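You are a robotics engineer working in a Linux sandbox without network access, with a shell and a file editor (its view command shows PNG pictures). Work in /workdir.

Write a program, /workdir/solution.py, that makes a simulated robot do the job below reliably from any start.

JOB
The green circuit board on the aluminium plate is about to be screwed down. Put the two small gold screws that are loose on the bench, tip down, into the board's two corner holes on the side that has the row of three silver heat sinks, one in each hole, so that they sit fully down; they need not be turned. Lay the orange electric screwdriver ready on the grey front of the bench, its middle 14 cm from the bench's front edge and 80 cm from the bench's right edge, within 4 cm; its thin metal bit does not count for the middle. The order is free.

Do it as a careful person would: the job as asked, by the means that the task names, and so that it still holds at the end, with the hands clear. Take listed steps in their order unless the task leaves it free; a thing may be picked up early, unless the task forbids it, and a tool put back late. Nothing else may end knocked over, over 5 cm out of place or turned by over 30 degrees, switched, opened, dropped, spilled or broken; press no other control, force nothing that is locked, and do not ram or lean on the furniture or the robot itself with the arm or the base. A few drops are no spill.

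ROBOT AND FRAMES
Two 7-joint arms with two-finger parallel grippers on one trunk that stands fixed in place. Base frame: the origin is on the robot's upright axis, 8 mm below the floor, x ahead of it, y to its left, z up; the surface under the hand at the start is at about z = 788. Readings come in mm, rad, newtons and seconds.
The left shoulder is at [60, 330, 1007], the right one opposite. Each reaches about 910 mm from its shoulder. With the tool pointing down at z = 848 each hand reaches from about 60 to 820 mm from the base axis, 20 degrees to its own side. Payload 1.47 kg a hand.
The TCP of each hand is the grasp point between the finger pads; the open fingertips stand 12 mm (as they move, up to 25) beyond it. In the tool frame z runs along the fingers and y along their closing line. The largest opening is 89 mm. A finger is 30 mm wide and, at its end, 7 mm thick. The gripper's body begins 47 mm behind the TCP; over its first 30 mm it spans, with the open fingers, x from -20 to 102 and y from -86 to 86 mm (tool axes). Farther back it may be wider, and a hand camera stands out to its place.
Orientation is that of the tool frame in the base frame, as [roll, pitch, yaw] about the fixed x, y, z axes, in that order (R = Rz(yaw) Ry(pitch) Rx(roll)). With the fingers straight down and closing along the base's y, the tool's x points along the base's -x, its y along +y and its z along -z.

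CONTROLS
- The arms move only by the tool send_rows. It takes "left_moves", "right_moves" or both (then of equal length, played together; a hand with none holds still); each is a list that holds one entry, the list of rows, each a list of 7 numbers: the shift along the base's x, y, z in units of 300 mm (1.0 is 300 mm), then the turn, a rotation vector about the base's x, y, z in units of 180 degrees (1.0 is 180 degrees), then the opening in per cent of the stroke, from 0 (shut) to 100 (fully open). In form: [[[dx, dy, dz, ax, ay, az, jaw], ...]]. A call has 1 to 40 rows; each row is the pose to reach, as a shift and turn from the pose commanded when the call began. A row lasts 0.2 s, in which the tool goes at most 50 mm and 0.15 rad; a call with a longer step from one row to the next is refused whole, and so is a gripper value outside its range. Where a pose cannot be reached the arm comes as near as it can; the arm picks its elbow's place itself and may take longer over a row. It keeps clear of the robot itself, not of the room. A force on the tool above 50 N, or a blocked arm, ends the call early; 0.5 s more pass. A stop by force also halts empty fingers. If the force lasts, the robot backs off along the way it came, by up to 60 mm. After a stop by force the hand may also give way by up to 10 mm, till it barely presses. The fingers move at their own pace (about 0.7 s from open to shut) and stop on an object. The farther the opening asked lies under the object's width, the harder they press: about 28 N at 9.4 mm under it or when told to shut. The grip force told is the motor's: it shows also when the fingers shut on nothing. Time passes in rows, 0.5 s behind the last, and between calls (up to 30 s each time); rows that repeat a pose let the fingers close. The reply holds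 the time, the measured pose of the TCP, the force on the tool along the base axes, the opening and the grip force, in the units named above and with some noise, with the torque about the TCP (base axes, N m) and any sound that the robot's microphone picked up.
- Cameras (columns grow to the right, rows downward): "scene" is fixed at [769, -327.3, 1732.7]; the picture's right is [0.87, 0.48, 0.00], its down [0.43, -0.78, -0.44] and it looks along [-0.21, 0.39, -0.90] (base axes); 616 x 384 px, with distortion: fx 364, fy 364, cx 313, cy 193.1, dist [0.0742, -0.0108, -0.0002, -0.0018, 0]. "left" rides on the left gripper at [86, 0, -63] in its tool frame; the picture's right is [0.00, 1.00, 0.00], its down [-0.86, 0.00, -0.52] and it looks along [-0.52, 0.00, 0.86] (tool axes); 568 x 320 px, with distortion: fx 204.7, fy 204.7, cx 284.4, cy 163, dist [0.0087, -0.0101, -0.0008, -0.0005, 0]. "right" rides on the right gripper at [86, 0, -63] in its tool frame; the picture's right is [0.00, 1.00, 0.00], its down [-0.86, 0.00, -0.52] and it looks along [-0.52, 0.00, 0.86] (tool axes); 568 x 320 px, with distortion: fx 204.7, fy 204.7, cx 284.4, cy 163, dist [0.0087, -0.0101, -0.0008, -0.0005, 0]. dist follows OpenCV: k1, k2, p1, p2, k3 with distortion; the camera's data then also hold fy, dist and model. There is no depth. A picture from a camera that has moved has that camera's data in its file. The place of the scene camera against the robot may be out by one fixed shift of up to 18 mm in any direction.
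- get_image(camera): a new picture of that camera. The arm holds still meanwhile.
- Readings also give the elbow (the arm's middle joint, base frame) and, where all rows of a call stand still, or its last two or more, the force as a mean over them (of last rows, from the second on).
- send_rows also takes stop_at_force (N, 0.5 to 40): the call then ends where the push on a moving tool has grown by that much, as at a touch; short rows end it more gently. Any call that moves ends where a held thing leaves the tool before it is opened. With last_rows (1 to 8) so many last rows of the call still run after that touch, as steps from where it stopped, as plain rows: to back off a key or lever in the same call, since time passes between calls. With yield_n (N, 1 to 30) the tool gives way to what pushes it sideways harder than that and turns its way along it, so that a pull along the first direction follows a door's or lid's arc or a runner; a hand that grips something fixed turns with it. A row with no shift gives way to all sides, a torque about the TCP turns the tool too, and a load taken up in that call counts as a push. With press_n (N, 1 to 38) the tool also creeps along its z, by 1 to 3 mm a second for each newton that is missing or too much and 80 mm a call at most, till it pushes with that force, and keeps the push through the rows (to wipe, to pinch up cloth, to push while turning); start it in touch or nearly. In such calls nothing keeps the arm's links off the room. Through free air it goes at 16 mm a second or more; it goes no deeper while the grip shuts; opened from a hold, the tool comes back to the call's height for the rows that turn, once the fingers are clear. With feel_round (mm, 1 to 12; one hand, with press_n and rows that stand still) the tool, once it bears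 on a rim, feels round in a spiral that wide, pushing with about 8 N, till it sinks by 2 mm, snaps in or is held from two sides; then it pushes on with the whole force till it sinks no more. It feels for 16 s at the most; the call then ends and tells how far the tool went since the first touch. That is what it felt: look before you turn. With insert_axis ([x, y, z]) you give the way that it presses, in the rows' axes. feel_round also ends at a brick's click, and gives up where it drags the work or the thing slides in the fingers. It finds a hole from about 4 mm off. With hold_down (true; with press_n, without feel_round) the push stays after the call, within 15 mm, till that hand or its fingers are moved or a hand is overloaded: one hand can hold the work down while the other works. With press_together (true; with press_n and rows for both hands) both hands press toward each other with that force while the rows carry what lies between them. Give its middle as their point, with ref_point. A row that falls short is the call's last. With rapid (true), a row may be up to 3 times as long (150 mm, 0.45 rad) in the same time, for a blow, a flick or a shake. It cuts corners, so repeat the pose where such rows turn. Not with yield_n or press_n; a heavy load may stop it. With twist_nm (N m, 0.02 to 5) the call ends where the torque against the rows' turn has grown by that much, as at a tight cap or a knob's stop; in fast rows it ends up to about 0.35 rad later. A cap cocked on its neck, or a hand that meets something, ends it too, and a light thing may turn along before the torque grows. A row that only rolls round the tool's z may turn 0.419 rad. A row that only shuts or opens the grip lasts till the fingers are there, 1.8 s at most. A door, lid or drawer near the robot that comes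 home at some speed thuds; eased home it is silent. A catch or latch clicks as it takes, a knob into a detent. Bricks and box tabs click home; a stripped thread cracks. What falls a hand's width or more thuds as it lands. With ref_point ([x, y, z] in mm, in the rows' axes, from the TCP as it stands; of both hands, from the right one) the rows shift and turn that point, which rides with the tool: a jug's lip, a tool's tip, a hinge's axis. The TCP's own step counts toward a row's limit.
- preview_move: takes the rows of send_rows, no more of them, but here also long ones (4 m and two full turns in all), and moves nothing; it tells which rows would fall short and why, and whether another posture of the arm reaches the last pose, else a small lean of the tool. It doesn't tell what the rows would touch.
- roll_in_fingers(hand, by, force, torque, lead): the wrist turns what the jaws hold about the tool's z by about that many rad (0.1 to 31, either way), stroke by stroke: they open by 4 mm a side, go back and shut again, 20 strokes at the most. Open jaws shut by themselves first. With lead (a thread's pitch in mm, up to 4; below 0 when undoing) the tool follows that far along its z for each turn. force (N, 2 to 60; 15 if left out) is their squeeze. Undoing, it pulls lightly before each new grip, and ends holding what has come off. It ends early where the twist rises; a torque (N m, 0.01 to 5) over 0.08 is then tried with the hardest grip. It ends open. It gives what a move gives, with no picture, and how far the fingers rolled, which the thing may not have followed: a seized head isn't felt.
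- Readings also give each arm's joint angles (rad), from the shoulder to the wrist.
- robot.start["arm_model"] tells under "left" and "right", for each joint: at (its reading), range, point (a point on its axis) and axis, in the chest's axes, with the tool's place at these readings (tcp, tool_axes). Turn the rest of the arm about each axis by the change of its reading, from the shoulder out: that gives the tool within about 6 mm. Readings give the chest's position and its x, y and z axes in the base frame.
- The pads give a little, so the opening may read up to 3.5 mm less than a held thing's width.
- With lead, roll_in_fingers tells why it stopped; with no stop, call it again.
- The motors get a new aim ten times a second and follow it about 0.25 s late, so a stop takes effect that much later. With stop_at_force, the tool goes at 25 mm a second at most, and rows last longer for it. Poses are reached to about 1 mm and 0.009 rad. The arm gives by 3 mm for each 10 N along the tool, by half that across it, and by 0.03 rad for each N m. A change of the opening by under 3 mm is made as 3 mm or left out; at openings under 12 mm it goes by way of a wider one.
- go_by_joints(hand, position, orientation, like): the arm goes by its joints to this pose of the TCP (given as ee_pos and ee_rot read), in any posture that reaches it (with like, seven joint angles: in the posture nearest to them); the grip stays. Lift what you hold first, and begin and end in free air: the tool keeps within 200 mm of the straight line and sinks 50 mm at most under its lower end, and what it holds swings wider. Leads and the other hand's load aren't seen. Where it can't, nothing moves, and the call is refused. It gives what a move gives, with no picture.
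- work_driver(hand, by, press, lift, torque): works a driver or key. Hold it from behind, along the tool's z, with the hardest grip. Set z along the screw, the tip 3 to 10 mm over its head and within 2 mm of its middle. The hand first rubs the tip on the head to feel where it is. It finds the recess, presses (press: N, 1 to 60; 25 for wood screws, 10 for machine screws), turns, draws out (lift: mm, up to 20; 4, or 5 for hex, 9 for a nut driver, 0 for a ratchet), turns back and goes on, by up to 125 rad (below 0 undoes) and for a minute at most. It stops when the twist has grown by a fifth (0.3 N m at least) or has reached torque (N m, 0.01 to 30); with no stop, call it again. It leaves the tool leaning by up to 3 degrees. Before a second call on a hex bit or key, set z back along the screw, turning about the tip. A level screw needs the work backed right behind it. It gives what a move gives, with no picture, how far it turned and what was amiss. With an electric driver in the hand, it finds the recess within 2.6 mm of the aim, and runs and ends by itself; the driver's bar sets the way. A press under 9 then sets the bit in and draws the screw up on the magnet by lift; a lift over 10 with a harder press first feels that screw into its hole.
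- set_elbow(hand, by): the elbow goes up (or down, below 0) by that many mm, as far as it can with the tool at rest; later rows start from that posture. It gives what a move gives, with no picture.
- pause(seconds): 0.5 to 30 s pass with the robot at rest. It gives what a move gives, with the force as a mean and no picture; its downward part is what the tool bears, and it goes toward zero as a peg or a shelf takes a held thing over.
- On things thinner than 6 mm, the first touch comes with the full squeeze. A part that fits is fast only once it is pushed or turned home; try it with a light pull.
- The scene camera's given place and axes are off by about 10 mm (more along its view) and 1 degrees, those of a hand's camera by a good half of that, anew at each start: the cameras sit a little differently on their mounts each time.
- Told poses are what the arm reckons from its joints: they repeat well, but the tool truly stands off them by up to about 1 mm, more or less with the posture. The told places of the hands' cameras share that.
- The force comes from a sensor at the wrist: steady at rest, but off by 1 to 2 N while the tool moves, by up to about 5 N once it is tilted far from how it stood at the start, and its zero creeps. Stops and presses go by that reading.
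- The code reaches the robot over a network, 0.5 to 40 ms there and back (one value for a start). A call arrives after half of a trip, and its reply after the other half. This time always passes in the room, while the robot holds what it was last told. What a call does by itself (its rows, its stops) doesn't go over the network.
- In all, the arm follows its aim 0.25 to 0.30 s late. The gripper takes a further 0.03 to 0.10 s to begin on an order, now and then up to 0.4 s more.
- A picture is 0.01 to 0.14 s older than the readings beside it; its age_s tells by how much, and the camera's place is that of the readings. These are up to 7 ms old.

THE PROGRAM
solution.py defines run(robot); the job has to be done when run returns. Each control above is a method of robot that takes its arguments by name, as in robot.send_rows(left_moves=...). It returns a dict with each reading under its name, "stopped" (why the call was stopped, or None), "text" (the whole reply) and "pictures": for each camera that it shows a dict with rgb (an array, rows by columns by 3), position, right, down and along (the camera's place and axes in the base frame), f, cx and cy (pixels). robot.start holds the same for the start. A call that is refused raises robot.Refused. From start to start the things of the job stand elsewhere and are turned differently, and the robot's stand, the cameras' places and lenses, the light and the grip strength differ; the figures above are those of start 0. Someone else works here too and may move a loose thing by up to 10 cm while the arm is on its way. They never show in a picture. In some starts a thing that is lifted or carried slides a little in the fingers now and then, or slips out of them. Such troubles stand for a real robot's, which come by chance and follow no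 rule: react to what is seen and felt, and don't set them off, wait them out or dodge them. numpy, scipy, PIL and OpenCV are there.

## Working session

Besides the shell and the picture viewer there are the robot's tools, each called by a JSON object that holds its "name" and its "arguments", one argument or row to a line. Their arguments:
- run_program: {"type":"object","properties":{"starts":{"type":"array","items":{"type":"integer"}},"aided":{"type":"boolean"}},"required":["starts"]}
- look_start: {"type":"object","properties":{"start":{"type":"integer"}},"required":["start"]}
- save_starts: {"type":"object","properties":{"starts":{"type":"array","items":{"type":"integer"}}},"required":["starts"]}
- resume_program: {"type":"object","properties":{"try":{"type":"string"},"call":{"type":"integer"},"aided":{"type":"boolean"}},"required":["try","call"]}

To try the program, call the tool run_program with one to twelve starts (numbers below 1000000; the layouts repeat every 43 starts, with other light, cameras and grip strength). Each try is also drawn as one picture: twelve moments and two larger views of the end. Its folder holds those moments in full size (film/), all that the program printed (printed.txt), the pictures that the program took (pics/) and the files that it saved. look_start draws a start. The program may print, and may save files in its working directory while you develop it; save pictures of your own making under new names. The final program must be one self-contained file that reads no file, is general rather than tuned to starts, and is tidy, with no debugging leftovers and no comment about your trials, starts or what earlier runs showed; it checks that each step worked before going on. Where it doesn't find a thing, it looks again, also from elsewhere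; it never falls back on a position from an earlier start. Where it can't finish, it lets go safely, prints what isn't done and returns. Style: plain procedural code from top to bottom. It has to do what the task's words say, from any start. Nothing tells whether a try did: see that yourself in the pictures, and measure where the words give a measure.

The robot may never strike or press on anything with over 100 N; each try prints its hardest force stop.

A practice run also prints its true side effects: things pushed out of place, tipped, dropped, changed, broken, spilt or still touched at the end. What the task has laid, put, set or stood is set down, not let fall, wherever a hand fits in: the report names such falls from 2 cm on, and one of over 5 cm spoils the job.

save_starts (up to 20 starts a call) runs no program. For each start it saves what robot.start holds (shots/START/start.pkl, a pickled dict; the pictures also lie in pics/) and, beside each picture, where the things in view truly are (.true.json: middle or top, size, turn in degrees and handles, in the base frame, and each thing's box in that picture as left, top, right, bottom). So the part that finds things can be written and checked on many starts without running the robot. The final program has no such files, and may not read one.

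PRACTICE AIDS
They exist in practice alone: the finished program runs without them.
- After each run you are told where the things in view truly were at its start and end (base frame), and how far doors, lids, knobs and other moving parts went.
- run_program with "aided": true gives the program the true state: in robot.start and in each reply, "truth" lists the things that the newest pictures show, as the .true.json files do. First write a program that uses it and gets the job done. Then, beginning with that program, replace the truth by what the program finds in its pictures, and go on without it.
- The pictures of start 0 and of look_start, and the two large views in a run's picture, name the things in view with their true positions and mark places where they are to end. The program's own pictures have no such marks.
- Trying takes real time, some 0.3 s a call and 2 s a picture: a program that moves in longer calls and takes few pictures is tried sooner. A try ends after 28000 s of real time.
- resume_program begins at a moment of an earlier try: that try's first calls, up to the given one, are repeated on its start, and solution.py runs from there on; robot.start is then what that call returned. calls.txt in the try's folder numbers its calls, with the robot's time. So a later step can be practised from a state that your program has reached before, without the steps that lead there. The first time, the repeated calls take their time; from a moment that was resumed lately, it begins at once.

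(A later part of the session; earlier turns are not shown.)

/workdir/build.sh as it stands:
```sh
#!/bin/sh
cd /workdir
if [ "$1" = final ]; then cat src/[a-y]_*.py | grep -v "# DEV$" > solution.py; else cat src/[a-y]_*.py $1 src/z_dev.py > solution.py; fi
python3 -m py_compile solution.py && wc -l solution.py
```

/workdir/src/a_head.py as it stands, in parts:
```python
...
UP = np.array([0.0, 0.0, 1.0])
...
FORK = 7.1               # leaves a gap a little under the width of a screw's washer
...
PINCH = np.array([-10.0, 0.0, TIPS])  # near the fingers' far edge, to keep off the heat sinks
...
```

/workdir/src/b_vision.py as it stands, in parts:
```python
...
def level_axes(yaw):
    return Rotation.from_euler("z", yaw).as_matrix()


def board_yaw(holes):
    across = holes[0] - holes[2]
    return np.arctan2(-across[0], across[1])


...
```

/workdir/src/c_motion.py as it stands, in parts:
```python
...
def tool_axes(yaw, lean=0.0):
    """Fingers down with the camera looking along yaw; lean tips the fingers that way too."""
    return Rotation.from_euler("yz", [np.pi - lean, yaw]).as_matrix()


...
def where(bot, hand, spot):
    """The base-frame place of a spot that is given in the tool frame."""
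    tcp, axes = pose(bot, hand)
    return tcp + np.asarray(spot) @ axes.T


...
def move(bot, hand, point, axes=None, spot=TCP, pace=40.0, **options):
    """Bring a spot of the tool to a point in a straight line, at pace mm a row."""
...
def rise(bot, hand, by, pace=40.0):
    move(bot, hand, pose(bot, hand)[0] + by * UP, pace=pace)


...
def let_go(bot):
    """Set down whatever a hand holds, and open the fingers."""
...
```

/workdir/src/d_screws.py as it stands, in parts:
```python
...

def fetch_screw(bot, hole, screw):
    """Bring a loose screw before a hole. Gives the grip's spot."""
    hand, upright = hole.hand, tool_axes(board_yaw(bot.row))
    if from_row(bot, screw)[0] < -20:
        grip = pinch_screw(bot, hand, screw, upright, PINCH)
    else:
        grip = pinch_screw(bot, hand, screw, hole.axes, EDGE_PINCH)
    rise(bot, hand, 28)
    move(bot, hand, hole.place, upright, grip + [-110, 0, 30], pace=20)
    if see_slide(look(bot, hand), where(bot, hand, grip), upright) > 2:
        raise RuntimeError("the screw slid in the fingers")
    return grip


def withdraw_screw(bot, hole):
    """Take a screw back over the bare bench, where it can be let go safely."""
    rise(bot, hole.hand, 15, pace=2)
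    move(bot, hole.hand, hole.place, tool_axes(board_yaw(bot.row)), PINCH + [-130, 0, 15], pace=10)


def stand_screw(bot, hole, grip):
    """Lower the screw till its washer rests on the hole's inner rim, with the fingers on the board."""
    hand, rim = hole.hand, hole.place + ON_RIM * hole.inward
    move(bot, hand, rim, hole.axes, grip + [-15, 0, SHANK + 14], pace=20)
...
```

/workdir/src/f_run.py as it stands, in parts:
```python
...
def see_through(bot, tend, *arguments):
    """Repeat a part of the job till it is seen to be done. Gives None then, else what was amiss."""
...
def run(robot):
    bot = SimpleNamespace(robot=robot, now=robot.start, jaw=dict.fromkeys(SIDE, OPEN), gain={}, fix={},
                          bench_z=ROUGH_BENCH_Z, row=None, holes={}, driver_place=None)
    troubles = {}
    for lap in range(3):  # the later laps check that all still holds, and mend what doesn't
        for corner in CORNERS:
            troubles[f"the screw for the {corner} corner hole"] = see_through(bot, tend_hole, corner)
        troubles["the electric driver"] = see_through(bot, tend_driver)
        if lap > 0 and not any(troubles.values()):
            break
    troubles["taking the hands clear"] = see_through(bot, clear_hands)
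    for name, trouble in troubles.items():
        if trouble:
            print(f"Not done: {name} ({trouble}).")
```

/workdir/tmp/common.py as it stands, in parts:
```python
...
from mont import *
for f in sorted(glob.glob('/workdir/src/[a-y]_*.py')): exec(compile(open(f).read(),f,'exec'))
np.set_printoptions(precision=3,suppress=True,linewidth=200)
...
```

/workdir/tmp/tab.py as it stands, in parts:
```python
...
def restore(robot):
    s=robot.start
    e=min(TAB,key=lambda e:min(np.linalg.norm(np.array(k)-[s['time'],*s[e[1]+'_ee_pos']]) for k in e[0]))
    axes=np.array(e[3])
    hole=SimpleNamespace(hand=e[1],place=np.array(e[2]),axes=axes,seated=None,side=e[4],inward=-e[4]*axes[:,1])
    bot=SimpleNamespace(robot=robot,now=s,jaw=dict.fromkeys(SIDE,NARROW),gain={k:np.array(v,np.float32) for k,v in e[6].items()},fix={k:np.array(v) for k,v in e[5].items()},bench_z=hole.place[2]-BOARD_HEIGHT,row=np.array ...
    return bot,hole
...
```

{"name": "resume_program", "arguments": {
  "try": "036_start190",
  "call": 235,
  "aided": true
}}

```text
start 190: the program ran to its end; ended at 356 s after 8 calls; force stops 0; side effects: driver spindle is still touched; picture: runs/045_start190/film.png
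truly, at the start (base frame, mm): near left screw hole top [645.0, 234.0, 784.0], turned -90.0 degrees; near right screw hole top [653.0, 67.0, 784.0], turned -90.0 degrees; electric screwdriver middle [543.0, -140.0, 796.0], turned -85.0 degrees; grey bench front top [414.0, 298.0, 774.0], turned -90.0 degrees; direction switch middle [540.0, -136.0, 820.0], slid to 0.0 (shut 0.0, open 9.0); torque ring middle [531.0, -40.0, 796.0], turned to -0.0 degrees (shut -60.0, open 60.0); screwdriver bit middle [528.0, 2.0, 796.0], turned to -0.0 degrees (shut 0.0, open 360.0); screwdriver trigger middle [561.0, -91.0, 796.0], turned to -0.0 degrees (shut 0.0, open 6.0)
truly, at the end (base frame, mm): board screw middle [645.0, 234.0, 783.0], turned -134.0 degrees; near left screw hole top [645.0, 234.0, 784.0], turned -90.0 degrees; board screw middle [525.0, 63.0, 777.0], turned -86.0 degrees; near right screw hole top [653.0, 67.0, 784.0], turned -90.0 degrees; electric screwdriver middle [543.0, -139.0, 797.0], turned -85.0 degrees; screwdriver bit middle [528.0, 3.0, 788.0], turned to -0.1 degrees (shut 0.0, open 360.0); torque ring middle [531.0, -38.0, 791.0], turned to 0.0 degrees (shut -60.0, open 60.0); screwdriver trigger middle [561.0, -90.0, 794.0], turned to -0.0 degrees (shut 0.0, open 6.0); direction switch middle [539.0, -133.0, 821.0], slid to -0.0 (shut 0.0, open 9.0); power board middle [722.0, 154.0, 814.0], turned -87.0 degrees; aluminium chassis plate middle [741.0, 130.0, 822.0], turned -87.0 degrees; air screwdriver bit middle [726.0, -73.0, 783.0], turned to 0.0 degrees (shut 0.0, open 360.0); thermistor wire middle [798.0, 48.0, 830.0]; sensor lead middle [802.0, -29.0, 790.0]; sensor lead middle [802.0, -33.0, 790.0]; air screwdriver middle [824.0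, -69.0, 783.0], turned 2.0 degrees
truly, parts that move: direction switch slides from 0 (shut) to 9 (open) mm: 0 at the start, 0 to 0 on the way, -0 at the end; torque ring turns from -60 (shut) to 60 (open) degrees: -0 at the start, -0 to -0 on the way, 0 at the end; screwdriver bit turns from 0 (shut) to 360 (open) degrees: -0 at the start, -0.1 to -0 on the way, -0.1 at the end; screwdriver trigger turns from 0 (shut) to 6 (open) degrees: -0 at the start, -0 to -0 on the way, -0 at the end; air screwdriver bit turns from 0 (shut) to 360 (open) degrees: 0 at the start, 0 to 0 on the way, 0 at the end; air screwdriver lever turns from 0 (shut) to 6 (open) degrees: -0 at the start, -0 to -0 on the way, -0 at the end
a [1 0 1] 7.3 [([1, 1, -1], 17)]
b [-130   -4   15] 7.3 [([0, 0, -1], 17)]
c [-129   -4    0] 12.8 [([1, 2, -9], 80)]
```

{"name": "resume_program", "arguments": {
  "try": "036_start186",
  "call": 93,
  "aided": true
}}

```text
start 186: the program ran to its end; ended at 138 s after 8 calls; force stops 0; side effects: none; picture: runs/046_start186/film.png
truly, at the start (base frame, mm): board screw middle [458.0, 354.0, 783.0], turned -86.0 degrees; near left screw hole top [656.0, 274.0, 794.0], turned -86.0 degrees; near right screw hole top [675.0, 108.0, 794.0], turned -86.0 degrees; electric screwdriver middle [558.0, -65.0, 807.0], turned -112.0 degrees; grey bench front top [420.0, 322.0, 785.0], turned -86.0 degrees; direction switch middle [557.0, -60.0, 831.0], slid to 0.0 (shut 0.0, open 9.0); screwdriver trigger middle [596.0, -30.0, 807.0], turned to -0.0 degrees (shut 0.0, open 6.0); torque ring middle [593.0, 30.0, 807.0], turned to -0.0 degrees (shut -60.0, open 60.0); screwdriver bit middle [609.0, 68.0, 807.0], turned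 to -0.0 degrees (shut 0.0, open 360.0); air screwdriver bit middle [758.0, -26.0, 793.0], turned to 0.0 degrees (shut 0.0, open 360.0); aluminium chassis plate middle [759.0, 178.0, 832.0], turned -83.0 degrees; power board middle [738.0, 200.0, 824.0], turned -83.0 degrees; thermistor wire middle [821.0, 99.0, 840.0]; sensor lead middle [830.0, 19.0, 800.0]; sensor lead middle [830.0, 22.0, 800.0]
truly, at the end (base frame, mm): near left screw hole top [656.0, 274.0, 794.0], turned -86.0 degrees; board screw middle [469.0, 185.0, 783.0], turned -86.0 degrees; near right screw hole top [675.0, 108.0, 794.0], turned -86.0 degrees; electric screwdriver middle [558.0, -65.0, 807.0], turned -112.0 degrees; grey bench front top [420.0, 322.0, 785.0], turned -86.0 degrees; screwdriver bit middle [609.0, 68.0, 807.0], turned to -0.0 degrees (shut 0.0, open 360.0); power board middle [738.0, 200.0, 824.0], turned -83.0 degrees; torque ring middle [593.0, 30.0, 807.0], turned to -0.0 degrees (shut -60.0, open 60.0); aluminium chassis plate middle [759.0, 178.0, 832.0], turned -83.0 degrees; screwdriver trigger middle [596.0, -30.0, 807.0], turned to -0.0 degrees (shut 0.0, open 6.0); bright blue parts bin middle [590.0, 577.0, 808.0], turned -88.0 degrees; thermistor wire middle [821.0, 99.0, 840.0]; dark blue parts bin middle [665.0, 576.0, 805.0], turned -88.0 degrees; air screwdriver bit middle [758.0, -26.0, 793.0], turned to 0.0 degrees (shut 0.0, open 360.0); dark green screw box middle [749.0, 556.0, 811.0], turned -88.0 degrees; sensor lead middle [830.0, 22.0, 800.0]
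truly, parts that move: direction switch slides from 0 (shut) to 9 (open) mm: 0 at the start, 0 to 0 on the way, 0 at the end; screwdriver trigger turns from 0 (shut) to 6 (open) degrees: -0 at the start, -0 to -0 on the way, -0 at the end; torque ring turns from -60 (shut) to 60 (open) degrees: -0 at the start, -0 to -0 on the way, -0 at the end; screwdriver bit turns from 0 (shut) to 360 (open) degrees: -0 at the start, -0 to -0 on the way, -0 at the end; air screwdriver bit turns from 0 (shut) to 360 (open) degrees: 0 at the start, 0 to 0 on the way, 0 at the end
a [-1  0  1] 7.1 [([1, 1, -2], 20)]
b [-130  -13   15] 7.1 [([1, 1, -2], 20), ([-57, -76, -27], 0)]
c [-129  -14   -9] 13.6 [([58, -25, 2], 80), ([-58, -76, -3], 0)]
```

```bash
cd /workdir && grep -n "withdraw_screw" src/*.py && python3 - <<'EOF'
def sub(p,a,b):
    p='/workdir/src/'+p; s=open(p).read(); assert s.count(a)==1,(p,a); open(p,'w').write(s.replace(a,b))
sub('d_screws.py','''def withdraw_screw(bot, hole):
    """Take a screw back over the bare bench, where it can be let go safely."""
    rise(bot, hole.hand, 15, pace=2)
    move(bot, hole.hand, hole.place, tool_axes(board_yaw(bot.row)), PINCH + [-130, 0, 15], pace=10)


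''','')
sub('d_screws.py','''def fetch_screw(bot''','''def withdraw_screw(bot, hole):
    """Take a screw back over the bare place that the hand's first one left, to let it go there."""
    hand, upright = hole.hand, tool_axes(board_yaw(bot.row))
    rise(bot, hand, max(0, hole.place[2] + 17 - where(bot, hand, PINCH)[2]), pace=2)
    move(bot, hand, hole.place, upright, PINCH + [-110, 0, 30], pace=10)
    move(bot, hand, bot.bare[hand] + 35 * UP, upright, PINCH, pace=10)


def fetch_screw(bot''')
sub('d_screws.py','''    rise(bot, hand, 28)
''','''    bot.bare.setdefault(hand, screw)
    rise(bot, hand, 28)
''')
sub('d_screws.py','''        raise RuntimeError("the screw slid''','''        withdraw_screw(bot, hole)
        raise RuntimeError("the screw slid''')
sub('f_run.py','holes={}, driver_place','holes={}, bare={}, driver_place')
EOF
cat > tmp/e16.py <<'EOF'
def run(robot):
    bot,hole=restore(robot); h=hole.hand; bot.jaw[h]=FORK
    bot.bare={h:hole.place+level_axes(board_yaw(bot.row))@[-192,99,-10]}
    def show(tag):
        T=robot.get_image(camera=h)['truth']; P=where(bot,h,PINCH)
        print(tag,(P-hole.place).round().astype(int),bot.now[h+'_width'],[((t['centre']-P).round().astype(int).tolist(),t['tilt']) for t in T if t['name']=='board screw' and np.linalg.norm(t['centre']-P)<150])
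    withdraw_screw(bot,hole); show('b'); let_go(bot); show('c')
    print(see_through(bot,tend_hole,list(bot.holes)[0])); show('d'); print([n for n in NOTES if 'TROUBLE' in n])
EOF
./build.sh "tmp/tab.py tmp/e16.py"
```

```text
src/d_screws.py:148:def withdraw_screw(bot, hole):
src/d_screws.py:168:        withdraw_screw(bot, hole)
src/d_screws.py:198:        withdraw_screw(bot, hole)
914 solution.py
```

{"name": "resume_program", "arguments": {
  "try": "036_start190",
  "call": 235,
  "aided": true
}}

```text
start 190: the program ran to its end; ended at 453 s after 71 calls; force stops 0; side effects: none; picture: runs/047_start190/film.png
truly, at the start (base frame, mm): near left screw hole top [645.0, 234.0, 784.0], turned -90.0 degrees; near right screw hole top [653.0, 67.0, 784.0], turned -90.0 degrees; electric screwdriver middle [543.0, -140.0, 796.0], turned -85.0 degrees; grey bench front top [414.0, 298.0, 774.0], turned -90.0 degrees; direction switch middle [540.0, -136.0, 820.0], slid to 0.0 (shut 0.0, open 9.0); torque ring middle [531.0, -40.0, 796.0], turned to -0.0 degrees (shut -60.0, open 60.0); screwdriver bit middle [528.0, 2.0, 796.0], turned to -0.0 degrees (shut 0.0, open 360.0); screwdriver trigger middle [561.0, -91.0, 796.0], turned to -0.0 degrees (shut 0.0, open 6.0)
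truly, at the end (base frame, mm): board screw middle [645.0, 234.0, 783.0], turned -134.0 degrees; near left screw hole top [645.0, 234.0, 784.0], turned -90.0 degrees; board screw middle [653.0, 67.0, 783.0], turned -107.0 degrees; near right screw hole top [653.0, 67.0, 784.0], turned -90.0 degrees; electric screwdriver middle [543.0, -140.0, 796.0], turned -85.0 degrees; grey bench front top [414.0, 298.0, 774.0], turned -90.0 degrees; aluminium chassis plate middle [741.0, 130.0, 822.0], turned -87.0 degrees; power board middle [722.0, 154.0, 814.0], turned -87.0 degrees; screwdriver bit middle [528.0, 2.0, 796.0], turned to -0.0 degrees (shut 0.0, open 360.0); torque ring middle [531.0, -40.0, 796.0], turned to -0.0 degrees (shut -60.0, open 60.0); thermistor wire middle [798.0, 48.0, 830.0]; air screwdriver bit middle [726.0, -73.0, 783.0], turned to 0.0 degrees (shut 0.0, open 360.0); screwdriver trigger middle [561.0, -91.0, 796.0], turned to -0.0 degrees (shut 0.0, open 6.0); sensor lead middle [802.0, -29.0, 790.0]; sensor lead middle [802.0, -33.0, 790.0]; air screwdriver middle [824.0, -69.0, 783.0], turned 2.0 degrees
truly, parts that move: direction switch slides from 0 (shut) to 9 (open) mm: 0 at the start, 0 to 0 on the way, 0 at the end; torque ring turns from -60 (shut) to 60 (open) degrees: -0 at the start, -0 to -0 on the way, -0 at the end; screwdriver bit turns from 0 (shut) to 360 (open) degrees: -0 at the start, -0 to -0 on the way, -0 at the end; screwdriver trigger turns from 0 (shut) to 6 (open) degrees: -0 at the start, -0 to -0 on the way, -0 at the end; air screwdriver bit turns from 0 (shut) to 360 (open) degrees: 0 at the start, 0 to 0 on the way, 0 at the end; air screwdriver lever turns from 0 (shut) to 6 (open) degrees: -0 at the start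, -0 to -0 on the way, -0 at the end
b [-196   91   25] 7.3 [([0, 0, -1], 17)]
c [-195   91  -10] 12.8 [([1, 1, -2], 0)]
None
d [ 0  0 14] 12.8 [([0, 1, -16], 0)]
[]
```

{"name": "resume_program", "arguments": {
  "try": "040_start43016",
  "call": 167,
  "aided": true
}}

```text
start 43016: the program ran to its end; ended at 330 s after 66 calls; force stops 0; side effects: none; picture: runs/048_start43016/film.png
truly, at the start (base frame, mm): near left screw hole top [680.0, 151.0, 780.0], turned -85.0 degrees; near right screw hole top [703.0, -14.0, 780.0], turned -85.0 degrees; electric screwdriver middle [647.0, -297.0, 792.0], turned -156.0 degrees; grey bench front top [443.0, 193.0, 770.0], turned -85.0 degrees; direction switch middle [649.0, -293.0, 817.0], slid to 0.0 (shut 0.0, open 9.0); screwdriver trigger middle [699.0, -298.0, 792.0], turned to -0.0 degrees (shut 0.0, open 6.0); bright blue parts bin middle [606.0, 453.0, 793.0], turned -87.0 degrees; torque ring middle [738.0, -253.0, 792.0], turned to 0.0 degrees (shut -60.0, open 60.0); power board middle [763.0, 79.0, 810.0], turned -82.0 degrees
truly, at the end (base frame, mm): board screw middle [680.0, 152.0, 779.0], turned -103.0 degrees; near left screw hole top [680.0, 151.0, 780.0], turned -85.0 degrees; board screw middle [703.0, -13.0, 779.0], turned -104.0 degrees; near right screw hole top [703.0, -14.0, 780.0], turned -85.0 degrees; electric screwdriver middle [647.0, -297.0, 792.0], turned -156.0 degrees; grey bench front top [443.0, 193.0, 770.0], turned -85.0 degrees; aluminium chassis plate middle [785.0, 57.0, 818.0], turned -82.0 degrees; power board middle [763.0, 79.0, 810.0], turned -82.0 degrees; thermistor wire middle [849.0, -19.0, 826.0]; air screwdriver bit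 middle [789.0, -147.0, 779.0], turned to 0.0 degrees (shut 0.0, open 360.0); sensor lead middle [860.0, -96.0, 786.0]; sensor lead middle [860.0, -99.0, 786.0]; air screwdriver middle [886.0, -134.0, 779.0], turned 8.0 degrees; choke lead middle [920.0, -14.0, 819.0]; choke lead middle [927.0, -40.0, 820.0]; choke lead middle [928.0, -32.0, 811.0]
truly, parts that move: direction switch slides from 0 (shut) to 9 (open) mm: 0 at the start, 0 to 0 on the way, 0 at the end; screwdriver trigger turns from 0 (shut) to 6 (open) degrees: -0 at the start, -0 to -0 on the way, -0 at the end; torque ring turns from -60 (shut) to 60 (open) degrees: 0 at the start, 0 to 0 on the way, 0 at the end; air screwdriver bit turns from 0 (shut) to 360 (open) degrees: 0 at the start, 0 to 0 on the way, 0 at the end; screwdriver bit turns from 0 (shut) to 360 (open) degrees: -0 at the start, -0 to -0 on the way, -0 at the end; air screwdriver lever turns from 0 (shut) to 6 (open) degrees: -0 at the start, -0 to -0 on the way, -0 at the end
b [-204   72   25] 7.0 [([-2, 0, -2], 19)]
c [-203   72  -10] 12.9 [([-1, -1, -2], 0)]
None
d [-1  0 14] 12.9 [([1, 1, -16], 0)]
[]
```

{"name": "resume_program", "arguments": {
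  "try": "037_start232",
  "call": 199,
  "aided": true
}}

```text
start 232: the program ran to its end; ended at 426 s after 93 calls; force stops 0; side effects: none; picture: runs/049_start232/film.png
truly, at the start (base frame, mm): near left screw hole top [660.0, 120.0, 787.0], turned -92.0 degrees; near right screw hole top [663.0, -47.0, 787.0], turned -92.0 degrees; electric screwdriver middle [608.0, -303.0, 800.0], turned -132.0 degrees; grey bench front top [430.0, 190.0, 778.0], turned -92.0 degrees; direction switch middle [608.0, -298.0, 824.0], slid to 0.0 (shut 0.0, open 9.0); screwdriver trigger middle [656.0, -283.0, 800.0], turned to -0.0 degrees (shut 0.0, open 6.0); torque ring middle [673.0, -226.0, 800.0], turned to -0.0 degrees (shut -60.0, open 60.0); screwdriver bit middle [701.0, -196.0, 800.0], turned to -0.0 degrees (shut 0.0, open 360.0); power board middle [734.0, 38.0, 817.0], turned -89.0 degrees; bright blue parts bin middle [624.0, 428.0, 801.0], turned -94.0 degrees; air screwdriver bit middle [732.0, -189.0, 786.0], turned to 0.0 degrees (shut 0.0, open 360.0); dark blue parts bin middle [699.0, 419.0, 798.0], turned -93.0 degrees; aluminium chassis plate middle [753.0, 14.0, 825.0], turned -89.0 degrees
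truly, at the end (base frame, mm): board screw middle [660.0, 120.0, 786.0], turned -102.0 degrees; near left screw hole top [660.0, 120.0, 787.0], turned -92.0 degrees; board screw middle [663.0, -47.0, 786.0], turned -108.0 degrees; near right screw hole top [663.0, -47.0, 787.0], turned -92.0 degrees; electric screwdriver middle [608.0, -303.0, 800.0], turned -132.0 degrees; grey bench front top [430.0, 190.0, 778.0], turned -92.0 degrees; aluminium chassis plate middle [753.0, 14.0, 825.0], turned -89.0 degrees; power board middle [734.0, 38.0, 817.0], turned -89.0 degrees; thermistor wire middle [807.0, -70.0, 833.0]; screwdriver bit middle [701.0, -196.0, 800.0], turned to -0.0 degrees (shut 0.0, open 360.0); air screwdriver bit middle [732.0, -189.0, 786.0], turned to 0.0 degrees (shut 0.0, open 360.0); torque ring middle [673.0, -226.0, 800.0], turned to -0.0 degrees (shut -60.0, open 60.0); sensor lead middle [809.0, -148.0, 793.0]; sensor lead middle [809.0, -151.0, 793.0]; choke lead middle [878.0, -74.0, 826.0]; air screwdriver middle [830.0, -188.0, 786.0], turned 1.0 degrees
truly, parts that move: direction switch slides from 0 (shut) to 9 (open) mm: 0 at the start, 0 to 0 on the way, 0 at the end; screwdriver trigger turns from 0 (shut) to 6 (open) degrees: -0 at the start, -0 to -0 on the way, -0 at the end; torque ring turns from -60 (shut) to 60 (open) degrees: -0 at the start, -0 to -0 on the way, -0 at the end; screwdriver bit turns from 0 (shut) to 360 (open) degrees: -0 at the start, -0 to -0 on the way, -0 at the end; air screwdriver bit turns from 0 (shut) to 360 (open) degrees: 0 at the start, 0 to 0 on the way, 0 at the end
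b [-194   95   24] 7.2 [([0, 0, -3], 20)]
c [-193   95   -9] 12.7 [([0, 1, -3], 0)]
None
d [-1  0 14] 12.7 [([0, 0, -16], 0)]
[]
```

{"name": "resume_program", "arguments": {
  "try": "036_start186",
  "call": 93,
  "aided": true
}}

```text
start 186: the program ran to its end; ended at 305 s after 120 calls; force stops 0; side effects: none; picture: runs/050_start186/film.png
truly, at the start (base frame, mm): board screw middle [458.0, 354.0, 783.0], turned -86.0 degrees; near left screw hole top [656.0, 274.0, 794.0], turned -86.0 degrees; near right screw hole top [675.0, 108.0, 794.0], turned -86.0 degrees; electric screwdriver middle [558.0, -65.0, 807.0], turned -112.0 degrees; grey bench front top [420.0, 322.0, 785.0], turned -86.0 degrees; direction switch middle [557.0, -60.0, 831.0], slid to 0.0 (shut 0.0, open 9.0); screwdriver trigger middle [596.0, -30.0, 807.0], turned to -0.0 degrees (shut 0.0, open 6.0); torque ring middle [593.0, 30.0, 807.0], turned to -0.0 degrees (shut -60.0, open 60.0); screwdriver bit middle [609.0, 68.0, 807.0], turned to -0.0 degrees (shut 0.0, open 360.0); air screwdriver bit middle [758.0, -26.0, 793.0], turned to 0.0 degrees (shut 0.0, open 360.0); aluminium chassis plate middle [759.0, 178.0, 832.0], turned -83.0 degrees; power board middle [738.0, 200.0, 824.0], turned -83.0 degrees; thermistor wire middle [821.0, 99.0, 840.0]; sensor lead middle [830.0, 19.0, 800.0]; sensor lead middle [830.0, 22.0, 800.0]
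truly, at the end (base frame, mm): board screw middle [656.0, 274.0, 793.0], turned -104.0 degrees; near left screw hole top [656.0, 274.0, 794.0], turned -86.0 degrees; near right screw hole top [675.0, 108.0, 794.0], turned -86.0 degrees; electric screwdriver middle [558.0, -65.0, 807.0], turned -112.0 degrees; grey bench front top [420.0, 322.0, 785.0], turned -86.0 degrees; power board middle [738.0, 200.0, 824.0], turned -83.0 degrees; aluminium chassis plate middle [759.0, 178.0, 832.0], turned -83.0 degrees; screwdriver bit middle [609.0, 68.0, 807.0], turned to -0.0 degrees (shut 0.0, open 360.0); thermistor wire middle [821.0, 99.0, 840.0]; choke lead middle [896.0, 132.0, 878.0]; choke lead middle [892.0, 103.0, 833.0]; dark green screw box middle [749.0, 556.0, 811.0], turned -88.0 degrees; dark blue parts bin middle [665.0, 576.0, 805.0], turned -88.0 degrees; bright blue parts bin middle [590.0, 577.0, 808.0], turned -88.0 degrees; sensor lead middle [830.0, 22.0, 800.0]; choke lead middle [899.0, 85.0, 825.0]
truly, parts that move: direction switch slides from 0 (shut) to 9 (open) mm: 0 at the start, 0 to 0 on the way, 0 at the end; screwdriver trigger turns from 0 (shut) to 6 (open) degrees: -0 at the start, -0 to -0 on the way, -0 at the end; torque ring turns from -60 (shut) to 60 (open) degrees: -0 at the start, -0 to -0 on the way, -0 at the end; screwdriver bit turns from 0 (shut) to 360 (open) degrees: -0 at the start, -0 to -0 on the way, -0 at the end; air screwdriver bit turns from 0 (shut) to 360 (open) degrees: 0 at the start, 0 to 0 on the way, 0 at the end
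b [-202   77   25] 7.1 [([1, 1, -2], 20)]
c [-201   78  -10] 13.6 [([0, 1, -2], 0)]
None
d [ 0  0 14] 12.8 [([0, -1, -16], 0)]
[]
```

```bash
cd /workdir && ./build.sh final && awk 'length>108{print FNR": "length}' solution.py; grep -n "note(\|DEV\|open(\|pickle\|truth\|TAB" solution.py; grep -n "print(" solution.py; sed -n '/^def withdraw_screw/,/^def guide/p' solution.py; md5sum solution.py
```

```text
850 solution.py
850:            print(f"Not done: {name} ({trouble}).")
def withdraw_screw(bot, hole):
    """Take a screw back over the bare place that the hand's first one left, to let it go there."""
    hand, upright = hole.hand, tool_axes(board_yaw(bot.row))
    rise(bot, hand, max(0, hole.place[2] + 17 - where(bot, hand, PINCH)[2]), pace=2)
    move(bot, hand, hole.place, upright, PINCH + [-110, 0, 30], pace=10)
    move(bot, hand, bot.bare[hand] + 35 * UP, upright, PINCH, pace=10)


def fetch_screw(bot, hole, screw):
    """Bring a loose screw before a hole. Gives the grip's spot."""
    hand, upright = hole.hand, tool_axes(board_yaw(bot.row))
    if from_row(bot, screw)[0] < -20:
        grip = pinch_screw(bot, hand, screw, upright, PINCH)
    else:
        grip = pinch_screw(bot, hand, screw, hole.axes, EDGE_PINCH)
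    bot.bare.setdefault(hand, screw)
    rise(bot, hand, 28)
    move(bot, hand, hole.place, upright, grip + [-110, 0, 30], pace=20)
    if see_slide(look(bot, hand), where(bot, hand, grip), upright) > 2:
        withdraw_screw(bot, hole)
        raise RuntimeError("the screw slid in the fingers")
    return grip


def stand_screw(bot, hole, grip):
    """Lower the screw till its washer rests on the hole's inner rim, with the fingers on the board."""
    hand, rim = hole.hand, hole.place + ON_RIM * hole.inward
    move(bot, hand, rim, hole.axes, grip + [-15, 0, SHANK + 14], pace=20)
    move(bot, hand, rim, hole.axes, grip + [0, 0, SHANK + 4], pace=5)
    for height in [SHANK + 2] + [RIM + 3] * 7:
        settle(bot, hand, rim, grip + [0, 0, height])
        touched = touch_down(bot, hand, height + 3, 0.7)
        miss = where(bot, hand, grip) - rim - RIM * UP
        if np.abs(miss[:2]).max() < 0.35:
            break
    if bot.now[hand + "_width"] < 6:
        raise RuntimeError("the screw slipped out of the fingers")
    if not touched or np.abs(miss).max() > 2.5:
        withdraw_screw(bot, hole)
        raise RuntimeError("the screw didn't come down on the board")


def guide(bot, hole, inward, height, force):
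e85c9ab3495018e81109315f3f0468d2  solution.py
```

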